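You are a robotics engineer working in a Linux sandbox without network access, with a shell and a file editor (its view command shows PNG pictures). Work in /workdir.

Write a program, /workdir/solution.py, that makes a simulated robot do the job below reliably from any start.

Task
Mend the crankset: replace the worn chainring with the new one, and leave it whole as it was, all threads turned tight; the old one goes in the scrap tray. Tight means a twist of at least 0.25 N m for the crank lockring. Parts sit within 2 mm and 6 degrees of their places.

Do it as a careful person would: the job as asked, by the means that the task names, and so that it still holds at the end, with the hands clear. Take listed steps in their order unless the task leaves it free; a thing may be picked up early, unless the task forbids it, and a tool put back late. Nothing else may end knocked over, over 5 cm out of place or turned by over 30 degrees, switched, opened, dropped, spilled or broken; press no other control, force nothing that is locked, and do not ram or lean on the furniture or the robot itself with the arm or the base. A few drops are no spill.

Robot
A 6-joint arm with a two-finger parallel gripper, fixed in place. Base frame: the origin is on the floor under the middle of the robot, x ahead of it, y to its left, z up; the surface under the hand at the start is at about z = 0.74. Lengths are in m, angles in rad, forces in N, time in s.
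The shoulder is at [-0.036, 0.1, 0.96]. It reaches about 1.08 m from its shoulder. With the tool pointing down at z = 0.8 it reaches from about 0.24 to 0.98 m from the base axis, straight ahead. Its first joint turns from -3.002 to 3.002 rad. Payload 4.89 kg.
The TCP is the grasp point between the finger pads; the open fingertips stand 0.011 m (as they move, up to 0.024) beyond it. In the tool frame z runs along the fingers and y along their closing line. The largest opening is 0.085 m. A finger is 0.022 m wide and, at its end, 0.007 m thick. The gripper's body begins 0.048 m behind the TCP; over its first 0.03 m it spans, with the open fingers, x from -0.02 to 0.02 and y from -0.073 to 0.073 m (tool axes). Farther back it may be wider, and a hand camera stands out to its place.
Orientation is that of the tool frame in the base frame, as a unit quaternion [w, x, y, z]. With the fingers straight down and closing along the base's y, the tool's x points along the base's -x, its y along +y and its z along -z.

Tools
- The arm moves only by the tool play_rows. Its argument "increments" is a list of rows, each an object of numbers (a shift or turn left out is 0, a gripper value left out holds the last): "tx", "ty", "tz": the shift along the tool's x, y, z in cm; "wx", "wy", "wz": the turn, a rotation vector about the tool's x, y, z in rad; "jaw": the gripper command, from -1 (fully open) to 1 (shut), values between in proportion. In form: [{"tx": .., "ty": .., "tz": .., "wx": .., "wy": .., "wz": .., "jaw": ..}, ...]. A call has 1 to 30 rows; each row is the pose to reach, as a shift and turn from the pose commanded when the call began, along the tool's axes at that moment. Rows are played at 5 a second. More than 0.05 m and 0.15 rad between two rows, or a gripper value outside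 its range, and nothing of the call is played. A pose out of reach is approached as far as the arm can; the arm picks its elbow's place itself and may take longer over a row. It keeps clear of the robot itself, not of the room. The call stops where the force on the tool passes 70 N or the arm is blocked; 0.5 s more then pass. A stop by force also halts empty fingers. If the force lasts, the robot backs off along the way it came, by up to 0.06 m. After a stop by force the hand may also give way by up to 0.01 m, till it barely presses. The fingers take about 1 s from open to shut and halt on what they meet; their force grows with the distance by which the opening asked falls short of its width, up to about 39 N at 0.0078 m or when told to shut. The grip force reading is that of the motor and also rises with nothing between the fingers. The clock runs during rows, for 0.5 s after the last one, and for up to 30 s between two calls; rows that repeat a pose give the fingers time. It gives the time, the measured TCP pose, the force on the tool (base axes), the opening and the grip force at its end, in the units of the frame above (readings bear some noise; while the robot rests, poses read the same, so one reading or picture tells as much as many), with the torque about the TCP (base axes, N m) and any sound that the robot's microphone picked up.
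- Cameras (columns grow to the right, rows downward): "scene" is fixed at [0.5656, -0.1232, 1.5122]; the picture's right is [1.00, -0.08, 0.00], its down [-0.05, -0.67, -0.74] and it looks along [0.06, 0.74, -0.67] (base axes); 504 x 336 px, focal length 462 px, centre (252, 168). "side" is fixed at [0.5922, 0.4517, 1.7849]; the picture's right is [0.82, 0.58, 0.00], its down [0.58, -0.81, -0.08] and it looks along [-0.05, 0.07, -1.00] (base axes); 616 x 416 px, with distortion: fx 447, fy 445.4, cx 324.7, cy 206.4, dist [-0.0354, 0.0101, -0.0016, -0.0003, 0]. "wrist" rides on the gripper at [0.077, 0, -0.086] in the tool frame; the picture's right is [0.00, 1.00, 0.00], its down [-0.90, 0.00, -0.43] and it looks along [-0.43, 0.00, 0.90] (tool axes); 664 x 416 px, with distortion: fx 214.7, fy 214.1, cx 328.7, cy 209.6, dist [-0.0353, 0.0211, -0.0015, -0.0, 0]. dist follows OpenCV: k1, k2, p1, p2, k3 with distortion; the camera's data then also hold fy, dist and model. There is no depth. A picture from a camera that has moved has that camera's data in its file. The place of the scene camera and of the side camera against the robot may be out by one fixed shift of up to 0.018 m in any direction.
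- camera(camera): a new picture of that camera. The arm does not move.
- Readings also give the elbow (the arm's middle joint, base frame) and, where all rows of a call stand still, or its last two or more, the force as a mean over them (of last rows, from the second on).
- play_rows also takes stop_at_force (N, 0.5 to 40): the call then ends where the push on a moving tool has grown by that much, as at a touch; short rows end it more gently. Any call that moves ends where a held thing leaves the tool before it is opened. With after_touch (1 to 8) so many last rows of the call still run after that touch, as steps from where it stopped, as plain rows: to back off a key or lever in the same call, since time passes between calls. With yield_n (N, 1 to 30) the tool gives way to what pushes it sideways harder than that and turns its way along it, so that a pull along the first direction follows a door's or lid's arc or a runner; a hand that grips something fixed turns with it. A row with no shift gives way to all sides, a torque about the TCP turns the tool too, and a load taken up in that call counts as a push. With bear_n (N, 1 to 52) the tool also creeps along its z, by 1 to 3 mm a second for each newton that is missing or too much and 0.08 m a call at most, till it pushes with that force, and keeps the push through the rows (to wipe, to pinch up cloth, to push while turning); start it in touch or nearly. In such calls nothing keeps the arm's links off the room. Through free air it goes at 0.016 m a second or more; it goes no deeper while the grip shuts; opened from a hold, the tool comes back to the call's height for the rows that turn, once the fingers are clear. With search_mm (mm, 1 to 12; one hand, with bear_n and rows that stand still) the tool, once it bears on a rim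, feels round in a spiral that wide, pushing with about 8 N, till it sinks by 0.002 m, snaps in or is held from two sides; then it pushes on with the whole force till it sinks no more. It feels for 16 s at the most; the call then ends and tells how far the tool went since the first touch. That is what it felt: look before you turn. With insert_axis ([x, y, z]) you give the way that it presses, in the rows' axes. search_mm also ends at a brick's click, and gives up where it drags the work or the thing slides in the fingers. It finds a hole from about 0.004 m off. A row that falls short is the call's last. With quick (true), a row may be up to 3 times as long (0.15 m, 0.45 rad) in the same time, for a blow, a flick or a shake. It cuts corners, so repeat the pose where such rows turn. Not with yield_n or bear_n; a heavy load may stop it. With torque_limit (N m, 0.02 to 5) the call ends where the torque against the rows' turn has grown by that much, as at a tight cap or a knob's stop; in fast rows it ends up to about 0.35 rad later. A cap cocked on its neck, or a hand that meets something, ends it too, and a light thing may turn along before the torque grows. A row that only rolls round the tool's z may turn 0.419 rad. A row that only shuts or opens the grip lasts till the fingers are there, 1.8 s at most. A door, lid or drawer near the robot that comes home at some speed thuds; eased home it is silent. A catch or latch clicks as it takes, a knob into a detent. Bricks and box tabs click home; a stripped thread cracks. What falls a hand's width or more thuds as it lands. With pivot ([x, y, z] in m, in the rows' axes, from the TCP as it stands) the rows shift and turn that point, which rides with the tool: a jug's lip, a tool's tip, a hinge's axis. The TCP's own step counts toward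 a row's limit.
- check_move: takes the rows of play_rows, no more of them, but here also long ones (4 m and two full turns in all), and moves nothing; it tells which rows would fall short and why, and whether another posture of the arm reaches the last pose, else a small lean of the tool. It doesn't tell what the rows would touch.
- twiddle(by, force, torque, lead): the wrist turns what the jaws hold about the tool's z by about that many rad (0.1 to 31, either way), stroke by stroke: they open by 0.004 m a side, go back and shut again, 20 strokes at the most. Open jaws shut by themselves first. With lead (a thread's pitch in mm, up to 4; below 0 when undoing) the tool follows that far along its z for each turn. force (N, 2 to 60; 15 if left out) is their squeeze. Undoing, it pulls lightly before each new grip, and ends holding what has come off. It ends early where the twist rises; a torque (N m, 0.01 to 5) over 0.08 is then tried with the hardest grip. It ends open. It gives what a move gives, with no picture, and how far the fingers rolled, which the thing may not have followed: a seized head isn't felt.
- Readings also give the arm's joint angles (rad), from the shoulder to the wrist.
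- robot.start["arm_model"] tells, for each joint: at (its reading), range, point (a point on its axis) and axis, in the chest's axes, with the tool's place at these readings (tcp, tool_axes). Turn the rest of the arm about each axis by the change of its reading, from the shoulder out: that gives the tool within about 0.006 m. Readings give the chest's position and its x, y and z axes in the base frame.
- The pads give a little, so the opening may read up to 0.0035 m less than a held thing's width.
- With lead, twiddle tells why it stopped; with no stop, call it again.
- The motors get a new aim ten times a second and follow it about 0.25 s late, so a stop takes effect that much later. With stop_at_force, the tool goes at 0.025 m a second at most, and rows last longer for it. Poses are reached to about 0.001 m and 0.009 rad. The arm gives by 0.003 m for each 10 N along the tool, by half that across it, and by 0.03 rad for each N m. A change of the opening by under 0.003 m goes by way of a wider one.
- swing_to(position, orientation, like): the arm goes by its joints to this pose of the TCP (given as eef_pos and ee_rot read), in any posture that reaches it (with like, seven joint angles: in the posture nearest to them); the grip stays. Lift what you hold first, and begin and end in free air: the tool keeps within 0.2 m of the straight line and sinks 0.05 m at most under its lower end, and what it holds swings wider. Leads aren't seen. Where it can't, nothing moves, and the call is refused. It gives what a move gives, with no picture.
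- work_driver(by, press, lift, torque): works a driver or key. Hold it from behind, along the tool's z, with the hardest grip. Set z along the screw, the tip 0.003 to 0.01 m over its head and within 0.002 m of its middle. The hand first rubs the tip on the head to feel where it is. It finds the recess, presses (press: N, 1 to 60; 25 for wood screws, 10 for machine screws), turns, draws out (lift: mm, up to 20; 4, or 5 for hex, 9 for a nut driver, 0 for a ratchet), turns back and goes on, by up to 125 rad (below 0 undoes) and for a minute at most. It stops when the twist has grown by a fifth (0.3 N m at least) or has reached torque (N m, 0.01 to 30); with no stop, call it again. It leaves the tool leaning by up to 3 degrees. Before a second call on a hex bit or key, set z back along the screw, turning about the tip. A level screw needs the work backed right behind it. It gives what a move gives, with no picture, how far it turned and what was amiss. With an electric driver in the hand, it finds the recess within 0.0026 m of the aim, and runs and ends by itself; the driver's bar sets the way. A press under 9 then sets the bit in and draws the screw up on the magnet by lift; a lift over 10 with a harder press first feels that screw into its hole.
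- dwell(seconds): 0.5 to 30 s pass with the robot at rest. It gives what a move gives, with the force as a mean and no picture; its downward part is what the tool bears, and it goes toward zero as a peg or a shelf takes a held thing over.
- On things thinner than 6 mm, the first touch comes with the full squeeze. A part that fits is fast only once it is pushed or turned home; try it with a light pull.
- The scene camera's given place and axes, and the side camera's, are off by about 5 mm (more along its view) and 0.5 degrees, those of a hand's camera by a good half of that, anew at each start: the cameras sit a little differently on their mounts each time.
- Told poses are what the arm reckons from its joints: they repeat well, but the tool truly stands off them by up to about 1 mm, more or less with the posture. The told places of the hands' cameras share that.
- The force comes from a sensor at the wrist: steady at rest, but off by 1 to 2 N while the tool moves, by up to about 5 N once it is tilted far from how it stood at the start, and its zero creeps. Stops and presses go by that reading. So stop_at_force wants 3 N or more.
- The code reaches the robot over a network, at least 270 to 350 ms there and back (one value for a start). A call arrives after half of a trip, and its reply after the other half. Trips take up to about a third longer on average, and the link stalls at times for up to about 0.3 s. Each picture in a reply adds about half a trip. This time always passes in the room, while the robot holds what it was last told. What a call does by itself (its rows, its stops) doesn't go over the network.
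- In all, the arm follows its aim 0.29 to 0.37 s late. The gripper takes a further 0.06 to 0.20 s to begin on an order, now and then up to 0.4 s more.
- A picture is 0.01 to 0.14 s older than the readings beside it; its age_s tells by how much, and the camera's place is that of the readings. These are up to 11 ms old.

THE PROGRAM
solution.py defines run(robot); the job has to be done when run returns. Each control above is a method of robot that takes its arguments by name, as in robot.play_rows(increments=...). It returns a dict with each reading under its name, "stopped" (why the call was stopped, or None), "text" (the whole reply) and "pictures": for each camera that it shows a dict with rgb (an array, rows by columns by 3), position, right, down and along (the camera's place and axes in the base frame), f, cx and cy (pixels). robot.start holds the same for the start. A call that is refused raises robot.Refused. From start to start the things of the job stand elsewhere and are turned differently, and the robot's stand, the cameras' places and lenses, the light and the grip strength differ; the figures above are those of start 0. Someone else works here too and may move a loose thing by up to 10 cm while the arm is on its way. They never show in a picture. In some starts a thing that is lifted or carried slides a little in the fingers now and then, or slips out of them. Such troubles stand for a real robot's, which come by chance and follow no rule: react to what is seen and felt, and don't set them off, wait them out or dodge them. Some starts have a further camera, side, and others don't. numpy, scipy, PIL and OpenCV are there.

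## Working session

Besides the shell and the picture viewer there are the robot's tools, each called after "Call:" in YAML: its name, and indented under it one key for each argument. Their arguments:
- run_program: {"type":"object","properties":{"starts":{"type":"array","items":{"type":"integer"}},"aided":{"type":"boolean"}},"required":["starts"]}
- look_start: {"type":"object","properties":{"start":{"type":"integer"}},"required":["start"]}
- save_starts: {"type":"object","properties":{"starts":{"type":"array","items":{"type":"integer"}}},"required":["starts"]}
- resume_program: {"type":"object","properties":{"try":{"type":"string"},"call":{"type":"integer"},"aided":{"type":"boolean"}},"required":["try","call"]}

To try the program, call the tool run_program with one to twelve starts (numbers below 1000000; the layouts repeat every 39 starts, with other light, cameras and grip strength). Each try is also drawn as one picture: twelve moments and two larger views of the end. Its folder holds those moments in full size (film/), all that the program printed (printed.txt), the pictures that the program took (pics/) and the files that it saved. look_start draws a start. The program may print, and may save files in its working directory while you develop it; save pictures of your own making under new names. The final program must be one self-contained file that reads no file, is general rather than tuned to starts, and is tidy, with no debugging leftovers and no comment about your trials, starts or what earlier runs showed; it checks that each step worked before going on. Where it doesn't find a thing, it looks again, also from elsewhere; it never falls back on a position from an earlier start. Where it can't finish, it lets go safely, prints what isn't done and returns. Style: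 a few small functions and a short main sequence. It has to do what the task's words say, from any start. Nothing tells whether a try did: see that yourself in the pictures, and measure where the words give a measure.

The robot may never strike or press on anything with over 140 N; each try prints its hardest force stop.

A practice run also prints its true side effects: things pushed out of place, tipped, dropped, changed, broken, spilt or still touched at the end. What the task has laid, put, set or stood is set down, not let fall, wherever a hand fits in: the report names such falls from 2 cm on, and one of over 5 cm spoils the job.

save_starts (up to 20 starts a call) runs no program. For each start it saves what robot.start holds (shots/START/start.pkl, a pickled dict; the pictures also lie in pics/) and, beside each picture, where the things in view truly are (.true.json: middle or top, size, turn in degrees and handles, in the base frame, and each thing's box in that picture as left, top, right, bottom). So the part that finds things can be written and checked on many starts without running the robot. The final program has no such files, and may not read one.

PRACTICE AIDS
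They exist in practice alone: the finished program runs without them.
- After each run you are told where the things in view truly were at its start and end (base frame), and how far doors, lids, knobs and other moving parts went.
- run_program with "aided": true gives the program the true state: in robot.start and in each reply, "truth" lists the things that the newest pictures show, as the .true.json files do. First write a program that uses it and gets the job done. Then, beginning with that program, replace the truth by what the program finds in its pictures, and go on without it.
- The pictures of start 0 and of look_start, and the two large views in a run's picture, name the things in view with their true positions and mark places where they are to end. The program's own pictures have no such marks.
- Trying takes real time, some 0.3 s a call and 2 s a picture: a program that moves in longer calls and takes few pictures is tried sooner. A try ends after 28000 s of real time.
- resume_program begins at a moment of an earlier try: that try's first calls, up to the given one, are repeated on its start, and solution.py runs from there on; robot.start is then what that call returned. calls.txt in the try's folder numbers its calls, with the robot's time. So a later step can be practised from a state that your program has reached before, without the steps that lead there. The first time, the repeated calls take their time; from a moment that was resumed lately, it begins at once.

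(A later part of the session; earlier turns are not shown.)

```bash
cd /workdir && grep -v "search\|shot" runs/014_start50/log.txt | cut -c1-210
```

```text
   4.8    #3 13 {'tx': 1.23, 'ty': 42.56, 'tz': 10.07, 'wz': -0.83} -> [0.5258, 0.5775, 0.9332] F [0.1, -0.8, -1.7] T 0.03 w 0.0851 0.1 j -0.119  
   7.5    #6 3 {'tx': -2.67, 'ty': -0.75, 'tz': 7.49} -> [0.5499, 0.5923, 0.8589] F [0.2, 0.4, -0.8] T 0.02 w 0.0851 0.1 j -0.119  
   7.5 confirm (crank lockring, <[540.2 581.7 813.2] h-0.0 t[1.1 2.4]>, 0.0000) = True TRUE [0.544, 0.587, 0.806] -45.0 0
   7.5 find (crank lockring) = <[540.9 582.8 810.6] h0.0 t[0.4 1.4]> TRUE [0.544, 0.587, 0.806] -45.0 0
  10.3    #9 1 {'tx': 1.25, 'tz': 0.98} -> [0.5415, 0.5827, 0.8486] F [0.8, -0.1, -1.0] T 0.02 w 0.0851 0.1 j -0.12  
  11.7    #10 1 {'wz': 0.12} -> [0.5416, 0.5827, 0.8487] F [0.0, 0.6, -0.9] T 0.01 w 0.0851 0.0 j -0.007  
  13.1    #11 1 {} -> [0.5417, 0.5826, 0.8487] F [0.1, 0.4, -0.9] T 0.0 w 0.0851 0.1 j -0.007  
  15.6    #13 4 {'wz': -1.24} -> [0.542, 0.5829, 0.8491] F [0.5, 0.1, -0.6] T 0.0 w 0.0851 0.0 j -1.25  
  16.9    #14 1 {} -> [0.5419, 0.5829, 0.8489] F [0.5, 0.2, -0.9] T 0.0 w 0.0851 0.1 j -1.248  
  19.5    #16 4 {'wz': -1.25} -> [0.5419, 0.5829, 0.8489] F [-0.7, 0.2, -0.2] T 0.02 w 0.0851 0.1 j -2.501  
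  20.8    #17 1 {} -> [0.542, 0.5829, 0.8488] F [-0.3, 0.7, 0.7] T 0.01 w 0.0851 0.1 j -2.501  
  24.5    #19 10 {'wz': 3.75} -> [0.5416, 0.5834, 0.849] F [0.6, 0.6, -0.2] T 0.02 w 0.0851 0.0 j 1.255  
  25.9    #20 1 {} -> [0.5416, 0.5834, 0.8489] F [0.5, 0.4, -0.4] T 0.02 w 0.0851 0.1 j 1.253  
  28.3    #22 4 {'wz': 1.25} -> [0.5416, 0.5833, 0.8488] F [0.7, -0.1, -0.5] T 0.01 w 0.0851 0.0 j 2.499  
  29.8    #23 1 {} -> [0.5416, 0.5833, 0.8487] F [0.9, -0.3, -0.6] T 0.01 w 0.0851 0.1 j 2.498  
  29.8 calibrate (<[ 76.9   0.2 -86.6] h90.1 t[-24.7  -0.1]>, <[541.1 583.  801.8] h44.7 t[0. 0.]>) = (0.7014, <[ 72.9   0.6 -86.1] h90.1 t[-25.1  -0. ]>, <[544.3 586.9 802.2] h44.7 t[0. 0.]>) 
  32.0    #25 1 {'tz': -0.04} -> [0.5413, 0.5833, 0.8493] F [0.8, -0.3, -0.6] T 0.01 w 0.0851 0.1 j 2.498  
  33.3    #26 1 {'jaw': -1.0} -> [0.5413, 0.5833, 0.8493] F [0.8, -0.3, -0.7] T 0.01 w 0.0851 0.1 j 2.498  
  35.4    #27 1 {'jaw': 0.11} -> [0.5413, 0.5833, 0.8494] F [1.1, -0.1, -0.4] T 0.0 w 0.0385 0.0 j 2.498  
  36.8    #28 2 {'tx': 0.45, 'ty': 0.21, 'tz': 0.13} -> [0.544, 0.5866, 0.848] F [0.2, 0.4, -0.6] T 0.01 w 0.0385 0.1 j 2.499  
  41.6    #29 28 {'tz': 2.7} -> [0.5442, 0.5869, 0.8333] F [1.2, 0.6, 1.0] T 0.02 w 0.0385 0.1 j 2.499 in row 19: the force on the tool changed by as much  
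  41.6 feel_lockring () = -0.0026 
  43.2    #30 3 {'tz': -1.32} -> [0.5441, 0.5866, 0.8463] F [0.4, 0.3, 0.0] T 0.0 w 0.0385 0.2 j 2.499  
  45.3    #31 1 {'jaw': -1.0} -> [0.5441, 0.5866, 0.8461] F [-0.1, 0.5, -0.5] T 0.0 w 0.0851 0.1 j 2.499  
  45.3 measure_crank () = None 
  49.0    #34 7 {'wz': -2.5} -> [0.5441, 0.5867, 0.8463] F [0.1, 0.0, -0.5] T 0.01 w 0.0851 0.0 j 0.005  
  51.6    #35 7 {'tx': 9.42, 'ty': 17.73, 'tz': -8.97, 'wz': -0.37} -> [0.3585, 0.6622, 0.9358] F [-0.2, 0.3, -0.1] T 0.02 w 0.0851 0.0 j -0.108  
  54.1    #38 2 {'tx': -3.6, 'ty': -0.55, 'tz': 2.97} -> [0.3798, 0.6904, 0.9059] F [0.1, -0.6, -0.3] T 0.02 w 0.0851 0.0 j -0.113  
  54.1 confirm (scrap tray, <[396.3 720.6 771.3] h44.7 t[ 0.  -0.3]>, 0.0000) = True TRUE [0.396, 0.721, 0.744] -45.0 None
  54.1 find (scrap tray) = <[395.7 720.9 770.7] h44.8 t[ 0.4 -0.2]> TRUE [0.396, 0.721, 0.744] -45.0 None
  57.9    #41 8 {'tx': 21.0, 'ty': -14.45, 'tz': -1.03, 'wz': 0.25} -> [0.4059, 0.4372, 0.9161] F [0.3, 0.3, -1.0] T 0.0 w 0.0851 0.0 j -0.164  
  57.9 free_spot () = <[442.3 476.9 744. ] h0.0 t[0. 0.]> 
  61.6    #44 7 {'tx': -20.6, 'ty': -0.05, 'tz': 5.57} -> [0.5461, 0.5878, 0.86] F [0.5, 0.2, -0.8] T -0.01 w 0.0851 0.0 j -0.117  
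  61.6 confirm (crank lockring, <[540.9 582.8 810.6] h0.0 t[0.4 1.4]>) = True TRUE [0.544, 0.587, 0.806] -45.0 0
  61.6 find (crank lockring) = <[544.1 586.9 807.7] h0.0 t[0.2 0.7]> TRUE [0.544, 0.587, 0.806] -45.0 0
  61.6 on_thread (<[544.1 586.9 807.7] h0.0 t[0.2 0.7]>) = True 
  63.5    #46 1 {'tx': 0.18, 'ty': 0.07, 'tz': 1.35} -> [0.5446, 0.5868, 0.8469] F [0.7, 1.1, -0.3] T 0.02 w 0.0851 0.0 j -0.117  
  65.1    #47 1 {'jaw': -0.53} -> [0.5445, 0.5867, 0.8469] F [0.8, 1.2, -0.9] T 0.01 w 0.0651 0.1 j -0.117  
  67.8    #48 8 {'wz': 2.92} -> [0.5448, 0.5866, 0.8467] F [1.1, 0.0, -0.3] T 0.01 w 0.0651 0.1 j 2.803  
  70.5    #49 8 {'tz': 2.34} -> [0.5446, 0.5871, 0.823] F [0.8, 0.0, -0.4] T 0.02 w 0.0651 0.0 j 2.801  
  72.3    #50 1 {} -> [0.5444, 0.5873, 0.8234] F [-1.6, 1.1, 1.1] T 0.12 w 0.0548 36.1 j 2.801  
  76.3    #51 14 {'tz': -0.09, 'wz': -5.6} -> [0.5444, 0.587, 0.8245] F [0.2, 0.6, 0.1] T -0.05 w 0.0548 35.3 j -2.801  
  77.9    #52 3 {'tz': -0.3} -> [0.5444, 0.587, 0.8245] F [0.6, 0.6, -9.1] T 0.0 w 0.0548 35.8 j -2.801  
  79.1    #53 1 {'tz': 0.3} -> [0.5444, 0.587, 0.8245] F [-1.1, 1.8, -0.9] T 0.05 w 0.0548 35.7 j -2.801  
  79.1 comes_off () = False hold <[-0.3  0.1 13.4] h59.9 t[-0.2  0.3]> <[544.2 586.8 811.1] h-39.0 t[-0.3 -0.4]> TRUE [0.544, 0.587, 0.806] -45.0 0
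  81.2    #54 1 {'jaw': -0.53} -> [0.5444, 0.587, 0.8246] F [0.5, -0.4, -0.7] T 0.01 w 0.0651 0.0 j -2.801  
  85.2    #55 15 {'wz': 5.6} -> [0.5444, 0.5868, 0.8245] F [0.3, 0.7, -0.4] T 0.01 w 0.0651 0.0 j 2.801  
  86.5    #56 1 {'tz': 0.08} -> [0.5443, 0.5869, 0.8234] F [0.4, 0.3, -0.7] T 0.0 w 0.0651 0.1 j 2.796  
  88.1    #57 1 {} -> [0.5442, 0.5869, 0.8237] F [1.4, -0.1, -0.9] T -0.04 w 0.0548 36.1 j 2.796  
  92.1    #58 14 {'tz': -0.09, 'wz': -5.6} -> [0.5446, 0.5869, 0.8245] F [1.0, 0.9, -0.1] T -0.03 w 0.0548 36.0 j -2.794  
  93.8    #59 3 {'tz': -0.3} -> [0.5446, 0.5869, 0.8245] F [1.1, 1.8, -8.4] T 0.01 w 0.0548 35.6 j -2.796  
  95.1    #60 1 {'tz': 0.3} -> [0.5446, 0.5869, 0.8246] F [-0.1, -1.1, -1.6] T 0.01 w 0.0548 35.3 j -2.796  
  95.1 comes_off () = False hold <[ 0.   0.1 13.7] h60.1 t[0.3 0. ]> <[544.7 586.8 810.9] h-39.6 t[0.2 0.1]> TRUE [0.544, 0.587, 0.806] -45.0 0
  96.9    #61 1 {'jaw': -0.53} -> [0.5446, 0.5869, 0.8246] F [-0.4, 0.2, -0.6] T 0.01 w 0.0655 0.1 j -2.794  
 100.8    #62 14 {'wz': 5.59} -> [0.5445, 0.5869, 0.8242] F [0.9, -0.1, -0.1] T 0.01 w 0.0655 0.1 j 2.796  
 102.0    #63 1 {'tz': 0.1} -> [0.5444, 0.5869, 0.8234] F [1.7, -0.2, 0.4] T 0.0 w 0.0655 0.1 j 2.794  
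 103.7    #64 1 {} -> [0.5443, 0.5869, 0.8237] F [-1.1, 0.8, 1.4] T 0.04 w 0.0548 35.6 j 2.794  
 107.7    #65 14 {'tz': -0.09, 'wz': -5.6} -> [0.5444, 0.5872, 0.8245] F [0.3, 0.1, -0.4] T -0.03 w 0.0548 35.7 j -2.803  
 109.3    #66 3 {'tz': -0.3} -> [0.5444, 0.5872, 0.8245] F [1.1, 0.5, -8.7] T 0.05 w 0.0548 36.1 j -2.805  
 110.6    #67 1 {'tz': 0.3} -> [0.5444, 0.5872, 0.8245] F [-0.3, -0.8, -0.5] T 0.06 w 0.0548 36.2 j -2.805  
 110.6 comes_off () = False hold <[ 0.   0.  13.7] h60.3 t[-0.  0.]> <[544.4 587.2 810.8] h-39.3 t[-0.   0.1]> TRUE [0.544, 0.587, 0.806] -45.0 0
 112.0    #68 1 {'jaw': -0.53} -> [0.5444, 0.5872, 0.8246] F [0.3, 0.0, -0.4] T 0.02 w 0.0655 0.0 j -2.805  
 116.2    #69 15 {'wz': 5.61} -> [0.5445, 0.5871, 0.8245] F [1.2, 0.5, -0.7] T -0.01 w 0.0655 0.0 j 2.8  
 117.5    #70 1 {'tz': 0.1} -> [0.5444, 0.5869, 0.8234] F [1.1, 0.5, -0.3] T 0.01 w 0.0655 0.0 j 2.796  
 119.4    #71 1 {} -> [0.5442, 0.587, 0.8238] F [-0.4, 0.9, 0.4] T 0.0 w 0.0548 35.5 j 2.796  
 123.2    #72 14 {'tz': -0.09, 'wz': -5.6} -> [0.5442, 0.5869, 0.8247] F [-0.2, 0.2, 2.0] T -0.03 w 0.0548 36.3 j -2.8  
 124.9    #73 3 {'tz': -0.3} -> [0.5443, 0.5869, 0.8247] F [0.9, 0.7, -5.5] T 0.05 w 0.0548 35.3 j -2.801  
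 126.1    #74 1 {'tz': 0.3} -> [0.5443, 0.5869, 0.8247] F [0.0, -0.2, -0.3] T 0.04 w 0.0548 35.6 j -2.801  
 126.1 comes_off () = False hold <[ 0.1  0.2 13.8] h60.1 t[-0.3 -0. ]> <[544.4 586.7 810.9] h-39.3 t[-0.   0.1]> TRUE [0.544, 0.587, 0.806] -45.0 0
 127.8    #75 1 {'jaw': -0.53} -> [0.5443, 0.587, 0.8237] F [-0.2, 0.9, -0.8] T 0.01 w 0.0651 0.0 j -2.8  
 131.7    #76 14 {'wz': 5.6} -> [0.5442, 0.5868, 0.8241] F [0.9, 0.2, -0.9] T 0.0 w 0.0651 0.1 j 2.801  
 132.9    #77 1 {'tz': 0.1} -> [0.5442, 0.5869, 0.8232] F [0.4, 0.3, 0.0] T 0.01 w 0.0651 0.0 j 2.8  
 134.6    #78 1 {} -> [0.5442, 0.587, 0.8234] F [0.2, 0.8, 0.5] T 0.01 w 0.0544 35.4 j 2.8  
 138.4    #79 14 {'tz': -0.09, 'wz': -5.6} -> [0.5443, 0.587, 0.824] F [0.8, 0.2, 0.3] T 0.02 w 0.0544 35.6 j -2.8  
 140.1    #80 3 {'tz': -0.3} -> [0.5443, 0.5869, 0.8269] F [0.7, -0.1, 0.2] T 0.0 w 0.0544 35.9 j -2.798  
 140.1 comes_off () = True hold <[ 0.   0.2 13.4] h60.0 t[-0.1 -0.1]> <[544.4 586.7 813.5] h-39.3 t[-0.2  0.1]> TRUE [0.544, 0.587, 0.806] -45.0 0
 142.2    #81 5 {'tz': -1.95} -> [0.5442, 0.5871, 0.8462] F [0.3, 0.4, -1.4] T 0.0 w 0.0544 35.8 j -2.798  
 142.2 see_hold () = None hold <[ 0.1  0.  13.1] h60.0 t[ 1.3 -0.3]> <[544.3 587.1 833.1] h-39.3 t[0.9 0.8]> TRUE [0.544, 0.587, 0.833] 118.0 0
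 145.5    #83 7 {'wz': 2.8} -> [0.5442, 0.5872, 0.8467] F [0.6, 0.2, -1.2] T 0.01 w 0.0544 35.9 j -0.005  
 148.1    #84 8 {'tx': 14.86, 'ty': -1.74, 'wy': 0.02, 'wz': -0.12} -> [0.4426, 0.4766, 0.8463] F [1.2, -0.3, -0.8] T -0.01 w 0.0544 35.7 j -0.147  
 148.1 see_hold () = None hold <[-0.1  0.1 13.2] h51.4 t[1.8 0.2]> <[442.4 476.5 833.1] h175.6 t[-0.6 -0.2]> TRUE [0.442, 0.476, 0.834] -34.0 1
 153.2    #86 16 {'tx': -0.21, 'ty': 0.04, 'tz': 7.7} -> [0.4429, 0.4771, 0.7691] F [1.2, -0.2, -0.5] T 0.02 w 0.0544 35.6 j -0.147  
 153.2 see_hold () = None hold <[ 0.  0. 13.] h51.4 t[1.3 0.1]> <[442.6 476.8 756.1] h175.7 t[0.2 0.3]> TRUE [0.442, 0.477, 0.757] -34.0 2
 155.4    #88 2 {'tz': 0.41} -> [0.4429, 0.477, 0.7651] F [1.0, 0.2, -0.6] T 0.01 w 0.0544 35.7 j -0.147  
 157.4    #89 6 {'tx': -0.02, 'tz': 1.1} -> [0.4423, 0.4778, 0.7602] F [1.0, 1.1, -0.3] T 0.01 w 0.0544 35.6 j -0.145 in row 5: the force on the tool changed by as much a 
 157.4 see_hold () = None hold <[-0.   0.  13.1] h51.4 t[1.3 0.1]> <[442.1 477.6 747.1] h175.7 t[-0.1 -0. ]> TRUE [0.442, 0.477, 0.748] -34.0 1
 157.4 lower  = 0.0031 hold <[-0.   0.  13.1] h51.4 t[1.3 0.1]> <[442.1 477.6 747.1] h175.7 t[-0.1 -0. ]> TRUE [0.442, 0.477, 0.748] -34.0 1
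 159.9    #91 1 {'jaw': -0.53} -> [0.4423, 0.4778, 0.7602] F [0.6, 0.7, -0.8] T 0.02 w 0.0651 0.1 j -0.145  
 164.6    #92 18 {'tz': -8.64} -> [0.4438, 0.4787, 0.8468] F [1.3, -0.5, -0.6] T -0.01 w 0.0651 0.2 j -0.145  
 166.3    #93 1 {'jaw': -1.0} -> [0.4438, 0.4787, 0.8467] F [0.8, -0.1, -0.8] T -0.01 w 0.0851 0.1 j -0.145  
 167.9    #95 1 {'tx': 2.56, 'ty': -0.02, 'tz': -1.39, 'wy': -0.02} -> [0.4266, 0.4597, 0.8608] F [-0.2, 0.6, -0.2] T 0.0 w 0.0851 0.0 j -0.164  
 167.9 confirm (crank lockring, <[442.1 477.6 747.1] h175.7 t[-0.1 -0. ]>) = True TRUE [0.442, 0.477, 0.744] -35.0 0
 167.9 find (crank lockring) = <[441.6 477.4 745.9] h175.7 t[ 0.7 -0.4]> TRUE [0.442, 0.477, 0.744] -35.0 0
 167.9 remove_lockring () = None 
 171.5    #98 7 {'tx': -13.84, 'ty': 19.1, 'tz': -4.49, 'wz': -0.24} -> [0.3794, 0.6915, 0.9051] F [0.9, 0.6, -0.5] T 0.01 w 0.0851 0.0 j -0.105  
 171.5 confirm (scrap tray, <[395.7 720.9 770.7] h44.8 t[ 0.4 -0.2]>) = True TRUE [0.396, 0.721, 0.744] -45.0 None
 171.5 find (scrap tray) = <[395.8 720.7 770.7] h44.7 t[ 0.2 -0.3]> TRUE [0.396, 0.721, 0.744] -45.0 None
 174.9    #101 6 {'tx': 0.96, 'ty': -19.59, 'tz': 4.44, 'wz': 0.24} -> [0.5474, 0.5886, 0.862] F [0.8, 0.2, -0.5] T 0.0 w 0.0851 0.0 j -0.126  
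 174.9 confirm (worn chainring, <[544.3 586.9 799.5] h-45.3 t[0. 0.]>) = True TRUE [0.544, 0.587, 0.8] -45.0 0
 174.9 find (worn chainring) = <[544.1 587.4 799.7] h-45.3 t[ 0.2 -0. ]> TRUE [0.544, 0.587, 0.8] -45.0 0
 174.9 choose_grasp  = <[ 0.   0.  12.1] h-90.0 t[-0.  0.]> TRUE [0.544, 0.587, 0.8] -45.0 0
 178.1    #106 1 {'tx': 0.31, 'ty': 0.15, 'tz': 1.55, 'wz': 0.05} -> [0.5441, 0.5873, 0.8462] F [0.9, 0.3, 0.2] T 0.01 w 0.0851 0.1 j -0.075  
 179.7    #107 1 {'jaw': -0.65} -> [0.544, 0.5874, 0.8463] F [0.6, 0.4, 0.4] T 0.02 w 0.0703 0.0 j -0.075  
 181.4    #108 3 {'tz': 1.26} -> [0.5442, 0.5877, 0.8335] F [0.2, -0.1, -0.7] T 0.02 w 0.0703 0.0 j -0.075  
 184.8    #110 8 {'tx': 0.04, 'ty': -0.02, 'tz': 2.22} -> [0.5438, 0.5867, 0.8114] F [0.2, 0.3, 0.2] T 0.01 w 0.0703 0.0 j -0.077  
 186.5    #111 1 {'jaw': -0.13} -> [0.5438, 0.5867, 0.8118] F [0.6, 0.5, 1.0] T 0.01 w 0.0599 36.0 j -0.077  
 186.5 pick  = None hold <[-0.5  0.  12.5] h-90.0 t[0.1 0. ]> <[544.1 587.  799.3] h-45.2 t[0. 0.]> TRUE [0.544, 0.587, 0.8] -45.0 0
 189.4    #112 9 {'tz': -3.52} -> [0.5437, 0.5868, 0.8471] F [0.8, 0.4, -0.8] T -0.02 w 0.0599 35.1 j -0.077  
 189.4 see_hold () = None hold <[-0.3  0.  12.8] h-89.9 t[0.3 0. ]> <[543.9 587.  834.3] h-45.3 t[-0.1 -0.1]> TRUE [0.544, 0.587, 0.835] -45.0 0
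 193.5    #114 10 {'tx': 1.11, 'ty': 19.92, 'tz': 0.04, 'wz': -0.29} -> [0.3962, 0.7205, 0.8459] F [0.8, 0.5, -1.3] T 0.02 w 0.0599 36.1 j -0.098  
 193.5 see_hold () = None hold <[-0.3  0.  12.8] h-90.0 t[ 0.3 -0.1]> <[396.3 720.7 833.1] h-29.1 t[-0.1 -0.1]> TRUE [0.396, 0.721, 0.834] -29.0 0
 197.4    #116 10 {'ty': 0.06, 'tz': 4.84} -> [0.3958, 0.7211, 0.7976] F [0.7, 0.1, 0.5] T 0.02 w 0.0599 36.6 j -0.105  
 197.4 see_hold () = None hold <[-0.3 -0.  12.7] h-90.0 t[ 0.2 -0.1]> <[395.9 721.3 784.9] h-28.6 t[0.  0.1]> TRUE [0.396, 0.722, 0.786] -28.0 0
 201.3    #119 6 {'tz': 2.21} -> [0.3949, 0.7206, 0.7754] F [-0.2, 0.0, -0.6] T 0.02 w 0.0599 35.7 j -0.105  
 204.2    #120 10 {'tx': -0.02, 'ty': -0.03, 'tz': 1.9} -> [0.3951, 0.7209, 0.7629] F [0.3, 1.2, 0.5] T 0.01 w 0.0599 35.6 j -0.105 in row 10: the force on the tool changed by as much  
 204.2 see_hold () = None hold <[-0.4 -0.  13. ] h-89.9 t[ 0.4 -0. ]> <[395.3 721.2 749.9] h-28.7 t[-0.  -0.1]> TRUE [0.395, 0.721, 0.751] -28.0 0
 204.2 lower  = 0.0032 hold <[-0.4 -0.  13. ] h-89.9 t[ 0.4 -0. ]> <[395.3 721.2 749.9] h-28.7 t[-0.  -0.1]> TRUE [0.395, 0.721, 0.751] -28.0 0
 206.5    #122 1 {'jaw': -0.65} -> [0.3951, 0.7209, 0.7629] F [0.2, 1.1, -0.1] T 0.01 w 0.0707 0.1 j -0.105  
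 211.0    #123 17 {'tz': -8.36} -> [0.3959, 0.7213, 0.8463] F [0.5, -0.5, -0.6] T -0.01 w 0.0707 0.1 j -0.106  
 212.6    #124 1 {'jaw': -1.0} -> [0.3959, 0.7213, 0.8462] F [0.1, -0.5, -0.6] T -0.01 w 0.0851 0.0 j -0.106  
 214.3    #126 1 {'tx': 2.21, 'ty': -0.03, 'tz': -1.45} -> [0.385, 0.7015, 0.8606] F [0.5, 0.1, -0.4] T -0.01 w 0.0851 0.1 j -0.108  
 214.3 confirm (worn chainring, <[395.3 721.2 749.9] h-28.7 t[-0.  -0.1]>) = True TRUE [0.395, 0.721, 0.746] -28.0 0
 214.3 find (worn chainring) = <[395.6 721.  745. ] h-28.5 t[ 0. -0.]> TRUE [0.395, 0.721, 0.746] -28.0 0
 216.9    #129 2 {'tx': 1.18, 'ty': -0.06, 'tz': -4.52} -> [0.3803, 0.6903, 0.906] F [0.8, 0.8, 0.7] T 0.0 w 0.0851 0.0 j -0.112  
 216.9 confirm (scrap tray, <[395.8 720.7 770.7] h44.7 t[ 0.2 -0.3]>) = True TRUE [0.396, 0.721, 0.744] -45.0 None
 216.9 find (scrap tray) = <[395.9 721.  771. ] h44.8 t[ 0.2 -0.4]> TRUE [0.396, 0.721, 0.744] -45.0 None
 216.9 scrap_worn_chainring () = None 
 223.1    #133 14 {'tx': 17.05, 'ty': -45.62, 'tz': -3.0, 'wz': 0.64} -> [0.6977, 0.3208, 0.9353] F [0.5, 0.1, -1.0] T 0.02 w 0.0851 0.1 j -0.154  
 226.1    #136 3 {'tx': -6.25, 'ty': -1.17, 'tz': 7.44} -> [0.7588, 0.337, 0.8616] F [-0.3, 0.3, -0.8] T 0.01 w 0.0851 0.0 j -0.141  
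< truncated lines 131-137 >
...0.7616, 0.3388, 0.8235] F [0.8, 0.3, 0.1] T -0.01 w 0.0703 0.2 j -0.642  
 237.0    #145 8 {'tz': 2.29} -> [0.7605, 0.3385, 0.801] F [0.6, 0.7, 0.6] T 0.02 w 0.0703 0.1 j -0.642  
 238.7    #146 1 {'jaw': -0.13} -> [0.7605, 0.3385, 0.8014] F [1.0, 0.1, 0.9] T 0.02 w 0.0599 35.2 j -0.642  
 238.7 pick  = None hold <[-0.5 -0.5 12.8] h-90.1 t[-0.3 -0.2]> <[761.3 338.6 788.6] h-37.2 t[-0.  0.]> TRUE [0.761, 0.339, 0.789] -37.0 0
 242.1    #147 12 {'tz': -4.59} -> [0.7609, 0.3388, 0.8466] F [0.2, 0.9, -0.6] T -0.03 w 0.0599 36.0 j -0.642  
 242.1 see_hold () = None hold <[ 0.   0.1 12.6] h-90.2 t[-0.6 -0.2]> <[760.9 338.9 834. ] h-37.1 t[0.2 0.2]> TRUE [0.761, 0.339, 0.834] -37.0 0
 247.4    #149 17 {'tx': -6.64, 'ty': 32.27, 'tz': -0.02, 'wz': 0.14} -> [0.5442, 0.5863, 0.8461] F [1.3, 0.3, -1.1] T 0.0 w 0.0599 36.3 j -0.077  
 247.4 see_hold () = None hold <[ 0.1  0.2 12.4] h-90.1 t[-0.9 -0.3]> <[544.1 586.4 833.7] h-45.1 t[0.5 0.3]> TRUE [0.544, 0.587, 0.834] -45.0 0
 250.1    #151 3 {'tx': -0.03, 'ty': 0.03, 'tz': 1.41} -> [0.5443, 0.5875, 0.8325] F [0.3, -0.2, -1.0] T 0.0 w 0.0599 35.9 j -0.07  
 250.1 see_hold () = None hold <[ 0.1  0.2 12.4] h-90.0 t[-0.8  0.1]> <[544.4 587.7 820.1] h-45.6 t[-0.5  0. ]> TRUE [0.545, 0.588, 0.82] -45.0 1
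 252.4    #153 2 {'tx': 0.03, 'ty': -0.03, 'tz': 0.42} -> [0.5436, 0.5871, 0.8282] F [0.8, 0.7, -0.4] T 0.01 w 0.0599 35.6 j -0.07  
 255.5    #154 10 {'tx': 0.02, 'ty': -0.03, 'tz': 1.91} -> [0.5446, 0.5865, 0.8121] F [0.7, 1.1, 0.0] T 0.02 w 0.0599 36.0 j -0.07 in row 10: the force on the tool changed by as much  
 255.5 see_hold () = None hold <[ 0.1  0.1 12.4] h-89.8 t[-1.1  0.5]> <[544.6 586.7 799.7] h-45.7 t[-0.1  0.6]> TRUE [0.545, 0.587, 0.8] -45.0 0
 255.5 lower  = 0.0002 hold <[ 0.1  0.1 12.4] h-89.8 t[-1.1  0.5]> <[544.6 586.7 799.7] h-45.7 t[-0.1  0.6]> TRUE [0.545, 0.587, 0.8] -45.0 0
 257.9    #156 1 {'jaw': -0.65} -> [0.5446, 0.5865, 0.8121] F [0.8, 0.7, -0.3] T 0.02 w 0.0707 0.1 j -0.08  
 260.3    #157 7 {'tz': -3.44} -> [0.544, 0.5862, 0.847] F [1.1, 0.5, -0.9] T 0.0 w 0.0707 0.1 j -0.079  
 262.0    #158 1 {'jaw': -1.0} -> [0.5439, 0.5862, 0.8469] F [0.6, 0.5, -0.2] T 0.02 w 0.0851 0.1 j -0.079  
 263.6    #160 1 {'tx': -0.32, 'ty': -0.04, 'tz': -1.43, 'wz': -0.04} -> [0.5462, 0.5881, 0.8609] F [0.9, 0.8, -0.6] T 0.01 w 0.0851 0.1 j -0.119  
 263.6 confirm (new chainring, <[544.6 586.7 799.7] h-45.7 t[-0.1  0.6]>) = True TRUE [0.545, 0.587, 0.8] -45.0 0
 263.6 find (new chainring) = <[544.4 586.8 800. ] h-45.6 t[-0.1  0.5]> TRUE [0.545, 0.587, 0.8] -45.0 0
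 263.6 on_splines (<[544.4 586.8 800. ] h-45.6 t[-0.1  0.5]>) = True 
 263.6 fit_new_chainring () = None 
 266.9    #163 6 {'tx': 17.63, 'ty': 0.09, 'tz': -0.04} -> [0.4263, 0.4591, 0.8611] F [0.4, 0.8, -0.9] T 0.01 w 0.0851 0.1 j -0.162  
 266.9 confirm (crank lockring, <[441.6 477.4 745.9] h175.7 t[ 0.7 -0.4]>) = True TRUE [0.442, 0.477, 0.744] -35.0 0
 266.9 find (crank lockring) = <[441.8 477.4 746.3] h175.7 t[ 0.4 -0.1]> TRUE [0.442, 0.477, 0.744] -35.0 0
 266.9 on_thread (<[441.8 477.4 746.3] h175.7 t[ 0.4 -0.1]>) = False 
 266.9 choose_grasp  = <[-0.   0.  16.4] h51.5 t[ 0. -0.]> TRUE [0.442, 0.477, 0.744] -35.0 0
 270.2    #168 1 {'tx': -2.39, 'ty': 0.09, 'tz': 1.46} -> [0.4417, 0.4766, 0.8466] F [0.1, 0.4, -0.3] T 0.01 w 0.0851 0.1 j -0.145  
 271.9    #169 1 {'jaw': -0.53} -> [0.4426, 0.4772, 0.8465] F [0.1, 0.3, -0.8] T 0.0 w 0.0651 0.1 j -0.145  
 275.6    #170 13 {'tx': -0.03, 'ty': 0.02, 'tz': 6.19} -> [0.4416, 0.4774, 0.7845] F [0.6, 0.2, -0.5] T 0.01 w 0.0651 0.1 j -0.145  
 278.9    #172 8 {'tz': 2.32} -> [0.4416, 0.4773, 0.7614] F [0.4, 0.4, 0.0] T 0.03 w 0.0651 0.1 j -0.145  
 280.8    #173 1 {} -> [0.4416, 0.4773, 0.7615] F [-0.1, 0.9, -0.3] T 0.01 w 0.0544 35.9 j -0.154  
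 280.8 pick  = None hold <[-0.1 -0.  16.5] h51.7 t[0. 0.]> <[441.7 477.4 745. ] h175.7 t[-0.  0.]> TRUE [0.442, 0.477, 0.744] -35.0 0
 286.2    #174 22 {'tz': -8.52} -> [0.4419, 0.4775, 0.8465] F [-0.2, 0.6, -0.7] T 0.0 w 0.0544 35.6 j -0.154  
 286.2 see_hold () = None hold <[-0.6  0.1 18.1] h51.7 t[1.9 0.2]> <[442.2 477.9 828.4] h175.7 t[-1.3 -1.2]> TRUE [0.442, 0.478, 0.829] -35.0 0
 289.9    #176 8 {'tx': -15.01, 'ty': -0.11, 'tz': -0.02, 'wy': 0.03} -> [0.5444, 0.5867, 0.8466] F [0.6, -0.8, -1.2] T 0.0 w 0.0544 35.6 j -0.117  
 289.9 see_hold () = None hold <[-0.7  0.1 18. ] h43.1 t[ 2.4 -0.1]> <[544.5 586.9 828.5] h-175.9 t[-0.5 -0.7]> TRUE [0.544, 0.587, 0.829] -35.0 2
 292.0    #178 1 {'tx': -0.03, 'ty': 0.02, 'tz': 0.45} -> [0.5447, 0.587, 0.8425] F [0.9, 0.6, -0.1] T 0.01 w 0.0544 35.1 j -0.119  
 292.0 see_hold () = None hold <[-0.8  0.1 18.3] h43.1 t[ 2.6 -0.2]> <[544.6 587.1 824.2] h-176.1 t[ 0.3 -0.4]> TRUE [0.544, 0.587, 0.825] -35.0 3
 294.7    #180 2 {'tz': 0.49} -> [0.5443, 0.5875, 0.8375] F [0.4, -0.1, -0.5] T 0.0 w 0.0433 0.0 j -0.115 in row 2: the held thing left the tool; the commande 
 294.7 SETBACK #180 the crank lockring is not in the fingers
 296.6    #181 1 {} -> [0.5442, 0.5876, 0.8376] F [0.4, 0.1, -0.4] T 0.0 w 0.0433 0.1 j -0.115  
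 298.3    #182 1 {'jaw': -0.53} -> [0.5442, 0.5876, 0.8376] F [0.5, -0.1, -0.4] T 0.01 w 0.0651 0.0 j -0.115  
 299.7    #183 2 {'tz': -0.91} -> [0.5444, 0.5876, 0.8464] F [0.8, 0.3, -0.2] T 0.0 w 0.0651 0.1 j -0.115  
 301.4    #184 1 {'jaw': -1.0} -> [0.5444, 0.5876, 0.8466] F [0.6, 0.2, -0.1] T 0.0 w 0.0851 0.0 j -0.115  
 303.0    #186 1 {'tx': -0.11, 'ty': -0.11, 'tz': -1.47, 'wy': -0.05} -> [0.5459, 0.5889, 0.861] F [0.3, 0.1, -0.9] T -0.01 w 0.0851 0.1 j -0.117  
 303.0 confirm (new chainring, <[544.4 586.8 800. ] h-45.6 t[-0.1  0.5]>) = True TRUE [0.545, 0.587, 0.8] -45.0 0
 303.0 find (new chainring) = <[544.1 586.8 800.1] h-45.6 t[0.2 0.4]> TRUE [0.545, 0.587, 0.8] -45.0 0
 303.0 on_splines (<[544.1 586.8 800.1] h-45.6 t[0.2 0.4]>) = True 
 303.0 fit_new_chainring () = None 
 305.4    #189 1 {'tx': -0.97, 'ty': 0.04} -> [0.5523, 0.5955, 0.8604] F [0.6, 0.9, 0.0] T 0.0 w 0.0851 0.1 j -0.115  
 305.4 confirm (crank lockring, <[544.1 587.5 819.3] h-176.0 t[0.1 0. ]>) = True TRUE [0.544, 0.587, 0.81] -34.0 0
 305.4 find (crank lockring) = <[543.6 586.4 812.4] h-176.0 t[0.3 0. ]> TRUE [0.544, 0.587, 0.81] -34.0 0
 305.4 on_thread (<[543.6 586.4 812.4] h-176.0 t[0.3 0. ]>) = True 
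 305.4 set_lockring () = None 
 307.2    #191 1 {'tx': 1.2, 'tz': 1.43} -> [0.5445, 0.5871, 0.8469] F [1.3, 0.9, 0.0] T 0.02 w 0.0851 0.1 j -0.117  
 308.9    #192 1 {'jaw': -0.53} -> [0.5445, 0.5871, 0.8468] F [1.8, 0.5, -0.5] T 0.01 w 0.0651 0.0 j -0.117  
 311.5    #193 7 {'wz': -2.68} -> [0.5445, 0.5872, 0.8467] F [1.4, 1.7, -0.7] T 0.02 w 0.0651 0.0 j -2.805  
 314.1    #194 8 {'tz': 2.19} -> [0.5445, 0.5874, 0.8243] F [0.8, 1.2, 0.3] T 0.01 w 0.0651 0.1 j -2.805  
 316.0    #195 1 {'jaw': -0.22} -> [0.5447, 0.5871, 0.8246] F [0.7, 1.4, 0.5] T 0.01 w 0.0548 12.8 j -2.805  
 317.2    #196 1 {'tz': 0.1} -> [0.5447, 0.5871, 0.8246] F [0.5, 0.9, 2.5] T -0.02 w 0.0548 12.9 j -2.803  
 327.1    #197 30 {'tz': 0.09, 'wz': 5.6} -> [0.5445, 0.5874, 0.8234] F [0.8, 1.0, 2.4] T 0.06 w 0.0548 12.4 j 2.798  
 329.2    #198 1 {'jaw': -0.53} -> [0.5443, 0.5871, 0.8231] F [1.3, 0.7, -0.7] T 0.02 w 0.0651 0.0 j 2.798  
 333.1    #199 14 {'wz': -5.6} -> [0.5443, 0.5871, 0.8233] F [0.1, 0.7, -0.2] T 0.02 w 0.0651 0.2 j -2.803  
 334.4    #200 1 {'ty': 0.02, 'tz': -0.21} -> [0.5443, 0.5874, 0.8251] F [0.3, 0.2, -0.3] T -0.01 w 0.0651 0.0 j -2.801  
 336.3    #201 1 {'jaw': -0.22} -> [0.5443, 0.5873, 0.8252] F [0.0, 0.5, -0.2] T -0.02 w 0.0548 13.1 j -2.801  
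 337.6    #202 1 {'tz': 0.1} -> [0.5443, 0.5873, 0.8252] F [-0.2, 0.7, 1.8] T -0.02 w 0.0548 12.9 j -2.801  
 347.4    #203 30 {'tz': 0.09, 'wz': 5.6} -> [0.5444, 0.5871, 0.8241] F [0.8, 1.1, 2.2] T 0.04 w 0.0548 12.4 j 2.796  
 349.1    #204 1 {'jaw': -0.53} -> [0.5444, 0.5869, 0.8233] F [-0.1, 0.2, -0.5] T 0.01 w 0.0651 0.1 j 2.8  
 352.9    #205 14 {'wz': -5.6} -> [0.5447, 0.5865, 0.8232] F [0.8, 0.3, -0.5] T 0.01 w 0.0651 0.0 j -2.803  
 354.1    #206 1 {'ty': 0.02, 'tz': -0.17} -> [0.5446, 0.5864, 0.8249] F [0.7, 0.1, 0.2] T 0.01 w 0.0651 0.0 j -2.801  
 356.1    #207 1 {'jaw': -0.22} -> [0.5445, 0.5868, 0.8251] F [0.7, 0.6, -0.7] T 0.0 w 0.0548 13.3 j -2.801  
 357.4    #208 1 {'tz': 0.1} -> [0.5445, 0.5868, 0.8251] F [0.4, 0.2, 2.2] T 0.01 w 0.0548 13.1 j -2.803  
 364.5    #209 30 {'tz': 0.09, 'wz': 5.6} -> [0.5443, 0.5871, 0.8242] F [-1.1, 2.5, 2.0] T 0.04 w 0.0548 13.0 j 2.798  
 366.4    #210 1 {'jaw': -0.53} -> [0.5449, 0.5862, 0.8233] F [0.4, 0.8, 0.8] T 0.0 w 0.0651 0.0 j 2.798  
 370.3    #211 14 {'wz': -5.6} -> [0.5447, 0.5864, 0.8229] F [1.2, 0.2, 0.0] T 0.0 w 0.0651 0.1 j -2.801  
 371.6    #212 1 {'ty': -0.02, 'tz': -0.18} -> [0.5448, 0.5863, 0.8249] F [-0.2, 0.3, -0.5] T 0.0 w 0.0651 0.0 j -2.8  
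 373.4    #213 1 {'jaw': -0.22} -> [0.5446, 0.5871, 0.8251] F [-0.3, 0.6, -0.5] T 0.0 w 0.0548 16.2 j -2.8  
 374.7    #214 1 {'tz': 0.1} -> [0.5446, 0.5871, 0.8251] F [0.0, -0.4, 1.5] T -0.03 w 0.0548 16.4 j -2.8  
 383.8    #215 30 {'tz': 0.09, 'wz': 5.6} -> [0.5444, 0.5872, 0.8239] F [0.4, 0.0, 3.3] T 0.05 w 0.0548 16.1 j 2.803  
 385.4    #216 1 {'jaw': -0.53} -> [0.5443, 0.587, 0.8227] F [-0.3, 0.5, 0.3] T 0.01 w 0.0651 0.0 j 2.803  
 389.5    #217 15 {'wz': -5.6} -> [0.5444, 0.5866, 0.8228] F [0.5, 0.0, -0.6] T 0.0 w 0.0651 0.1 j -2.8  
 390.8    #218 1 {'ty': -0.03, 'tz': -0.18} -> [0.5443, 0.5867, 0.8247] F [0.0, 0.1, -1.0] T 0.0 w 0.0651 0.0 j -2.8  
 392.7    #219 1 {'jaw': -0.22} -> [0.5443, 0.5869, 0.8249] F [-0.2, 0.4, -0.7] T 0.02 w 0.0548 12.9 j -2.8  
 394.1    #220 1 {'tz': 0.1} -> [0.5443, 0.5869, 0.8249] F [0.1, 0.4, 1.1] T 0.0 w 0.0548 13.2 j -2.8  
 398.4    #221 30 {'tz': 0.09, 'wz': 5.6} -> [0.5438, 0.587, 0.824] F [0.7, 0.4, 0.0] T -0.16 w 0.0548 13.4 j 0.082 in row 18: the torque grew by the amount asked; the  
 400.5    #222 1 {'jaw': -0.53} -> [0.5439, 0.587, 0.8242] F [-0.7, 1.1, 0.4] T 0.01 w 0.0651 0.0 j 0.072  
 402.6    #223 5 {'tz': -2.25} -> [0.5441, 0.5869, 0.8471] F [1.0, 0.7, 0.0] T -0.02 w 0.0651 0.0 j 0.072  
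 404.2    #224 1 {'jaw': -1.0} -> [0.5441, 0.5869, 0.847] F [0.5, 0.6, -0.2] T -0.01 w 0.0847 0.0 j 0.072  
 406.3    #225 1 {'jaw': 0.11} -> [0.5441, 0.5869, 0.847] F [1.0, 0.6, -0.1] T -0.02 w 0.0385 0.0 j 0.072  
 407.6    #226 1 {'tx': -0.03, 'ty': -0.04, 'tz': 0.15} -> [0.544, 0.5871, 0.8458] F [0.6, 1.4, -0.6] T -0.01 w 0.0385 0.1 j 0.068  
 411.9    #227 28 {'ty': -0.02, 'tz': 2.72} -> [0.5445, 0.5871, 0.8334] F [0.6, 0.2, 0.7] T 0.0 w 0.0385 0.2 j 0.068 in row 17: the force on the tool changed by as much  
 411.9 feel_lockring () = 0.0001 
 411.9 run_down () = None 
 413.5    #228 3 {'tz': -1.31} -> [0.5444, 0.5869, 0.8465] F [0.8, 0.2, 0.0] T 0.0 w 0.0385 0.1 j 0.068  
 414.7    #229 1 {'tx': 0.02} -> [0.5444, 0.587, 0.8463] F [1.2, 0.8, -0.3] T 0.0 w 0.0385 0.0 j 0.072  
 416.6    #230 1 {'jaw': -0.53} -> [0.5443, 0.587, 0.8463] F [0.8, 0.5, -0.4] T 0.01 w 0.0651 0.0 j 0.072  
 418.0    #231 2 {'wz': -0.57} -> [0.5443, 0.587, 0.8463] F [0.9, -0.4, -0.6] T 0.0 w 0.0651 0.1 j -0.501  
 420.7    #232 8 {'tz': 2.32} -> [0.544, 0.5871, 0.8233] F [0.3, 0.7, -0.7] T 0.01 w 0.0651 0.0 j -0.501  
 422.4    #233 1 {} -> [0.544, 0.587, 0.8236] F [1.1, 0.5, 0.4] T 0.02 w 0.0548 36.5 j -0.501  
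 423.7    #234 1 {} -> [0.5441, 0.587, 0.8236] F [-0.5, 0.3, 3.0] T 0.18 w 0.0548 36.2 j -0.489  
 425.0    #235 1 {} -> [0.5441, 0.587, 0.8235] F [2.6, 0.6, 0.4] T 0.09 w 0.0548 35.9 j -0.473  
 426.3    #236 1 {} -> [0.5441, 0.587, 0.8235] F [1.9, 0.1, 0.1] T 0.08 w 0.0548 35.9 j -0.457  
 427.6    #237 1 {} -> [0.5441, 0.5869, 0.8235] F [-1.2, 1.2, 0.4] T 0.21 w 0.0548 35.4 j -0.443  
 428.8    #238 1 {} -> [0.5441, 0.5869, 0.8235] F [-1.3, 1.2, 1.1] T 0.21 w 0.0548 36.0 j -0.429  
 430.2    #239 1 {} -> [0.5441, 0.5869, 0.8235] F [0.8, -0.3, -0.3] T 0.16 w 0.0548 36.3 j -0.415  
 431.4    #240 1 {} -> [0.5441, 0.5869, 0.8235] F [2.7, -0.2, 0.2] T 0.13 w 0.0548 35.5 j -0.401  
 432.7    #241 1 {} -> [0.5441, 0.5868, 0.8234] F [-1.2, 1.0, 0.9] T 0.27 w 0.0548 36.2 j -0.389  
 433.9    #242 1 {} -> [0.5441, 0.5869, 0.8234] F [1.2, 0.3, 0.0] T 0.2 w 0.0548 36.1 j -0.375  
 435.1    #243 1 {} -> [0.544, 0.5869, 0.8235] F [0.2, 0.3, 1.2] T 0.24 w 0.0548 36.1 j -0.36  
 436.5    #244 1 {} -> [0.544, 0.5868, 0.8235] F [2.6, -0.4, 0.1] T 0.21 w 0.0548 35.5 j -0.346  
 437.7    #245 1 {} -> [0.544, 0.5869, 0.8234] F [0.4, -0.1, -0.1] T 0.31 w 0.0548 35.5 j -0.328  
 439.0    #246 1 {} -> [0.544, 0.5869, 0.8234] F [0.2, -0.4, -0.8] T 0.26 w 0.0548 35.9 j -0.318  
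 440.3    #247 1 {} -> [0.5441, 0.5869, 0.8234] F [0.7, -0.6, -0.5] T 0.32 w 0.0548 35.6 j -0.302  
 441.5    #248 1 {} -> [0.5441, 0.5869, 0.8234] F [0.1, 0.6, -0.3] T 0.33 w 0.0548 35.7 j -0.286  
 442.8    #249 1 {} -> [0.5441, 0.5869, 0.8233] F [-0.2, 0.2, -0.4] T 0.33 w 0.0548 36.0 j -0.274  
 444.1    #250 1 {} -> [0.544, 0.5869, 0.8233] F [1.8, 0.6, 0.2] T 0.32 w 0.0548 35.8 j -0.253  
 445.4    #251 1 {} -> [0.544, 0.5868, 0.8233] F [0.7, 0.4, 0.1] T 0.36 w 0.0548 35.8 j -0.243  
 446.6    #252 1 {} -> [0.544, 0.5868, 0.8232] F [0.6, 0.0, 0.7] T 0.31 w 0.0548 35.9 j -0.229  
 447.9    #253 1 {} -> [0.544, 0.5868, 0.8232] F [1.1, 0.2, 0.5] T 0.41 w 0.0548 35.5 j -0.209  
 449.2    #254 1 {} -> [0.544, 0.5869, 0.8231] F [0.0, 1.0, -0.4] T 0.37 w 0.0548 36.0 j -0.197  
 450.4    #255 1 {} -> [0.544, 0.5869, 0.823] F [0.7, 0.3, -0.3] T 0.35 w 0.0544 35.5 j -0.178  
 451.7    #256 1 {} -> [0.544, 0.5868, 0.823] F [0.7, -0.2, -0.2] T 0.3 w 0.0544 35.7 j -0.168  
 453.0    #257 1 {} -> [0.544, 0.5868, 0.8229] F [0.8, 0.2, -1.3] T 0.38 w 0.0544 36.5 j -0.15  
 454.3    #258 1 {} -> [0.544, 0.5868, 0.8229] F [0.9, -0.4, -0.2] T 0.45 w 0.0544 35.8 j -0.141  
 456.0    #259 1 {'jaw': -0.53} -> [0.544, 0.5869, 0.8229] F [1.4, 1.0, -0.2] T 0.02 w 0.0655 0.1 j -0.12  
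 458.1    #260 5 {'tz': -2.33} -> [0.5441, 0.587, 0.8464] F [0.2, 0.1, -0.2] T 0.01 w 0.0655 0.1 j -0.12  
 459.8    #261 1 {'jaw': -1.0} -> [0.5441, 0.587, 0.8464] F [0.2, 0.2, -0.4] T 0.0 w 0.0851 0.0 j -0.12  
 459.8 twist_tight () = None 
 461.0    #262 1 {} -> [0.5441, 0.587, 0.8464] F [0.0, 0.3, -0.2] T 0.0 w 0.0851 0.1 j -0.12  
 462.3    #263 1 {'jaw': -1.0} -> [0.5441, 0.587, 0.8464] F [0.2, 0.1, -0.5] T 0.0 w 0.0851 0.1 j -0.12  
 464.4    #264 1 {'jaw': 0.11} -> [0.5441, 0.587, 0.8464] F [0.2, 0.2, 0.1] T 0.02 w 0.0381 0.0 j -0.12  
 465.7    #265 1 {'ty': -0.02, 'tz': 0.11} -> [0.5441, 0.5868, 0.8452] F [0.2, 0.1, 0.5] T 0.02 w 0.0381 0.1 j -0.12  
 469.9    #266 27 {'tz': 2.69} -> [0.5443, 0.5869, 0.8334] F [0.8, 0.6, -0.2] T 0.01 w 0.0381 0.4 j -0.12 in row 17: the force on the tool changed by as much  
 469.9 feel_lockring () = 0.0001 
 471.6    #267 3 {'tz': -1.31} -> [0.5441, 0.5869, 0.8463] F [0.6, -0.1, -0.6] T -0.01 w 0.0381 0.0 j -0.12  
 473.4    #268 4 {'tx': 0.04, 'ty': -0.05, 'tz': -13.7} -> [0.5442, 0.586, 0.9835] F [0.5, 0.1, -1.3] T -0.01 w 0.0381 0.1 j -0.122  
 473.4 seat <[544.3 586.9 799.5] h-45.3 t[0. 0.]> cpu 9
```

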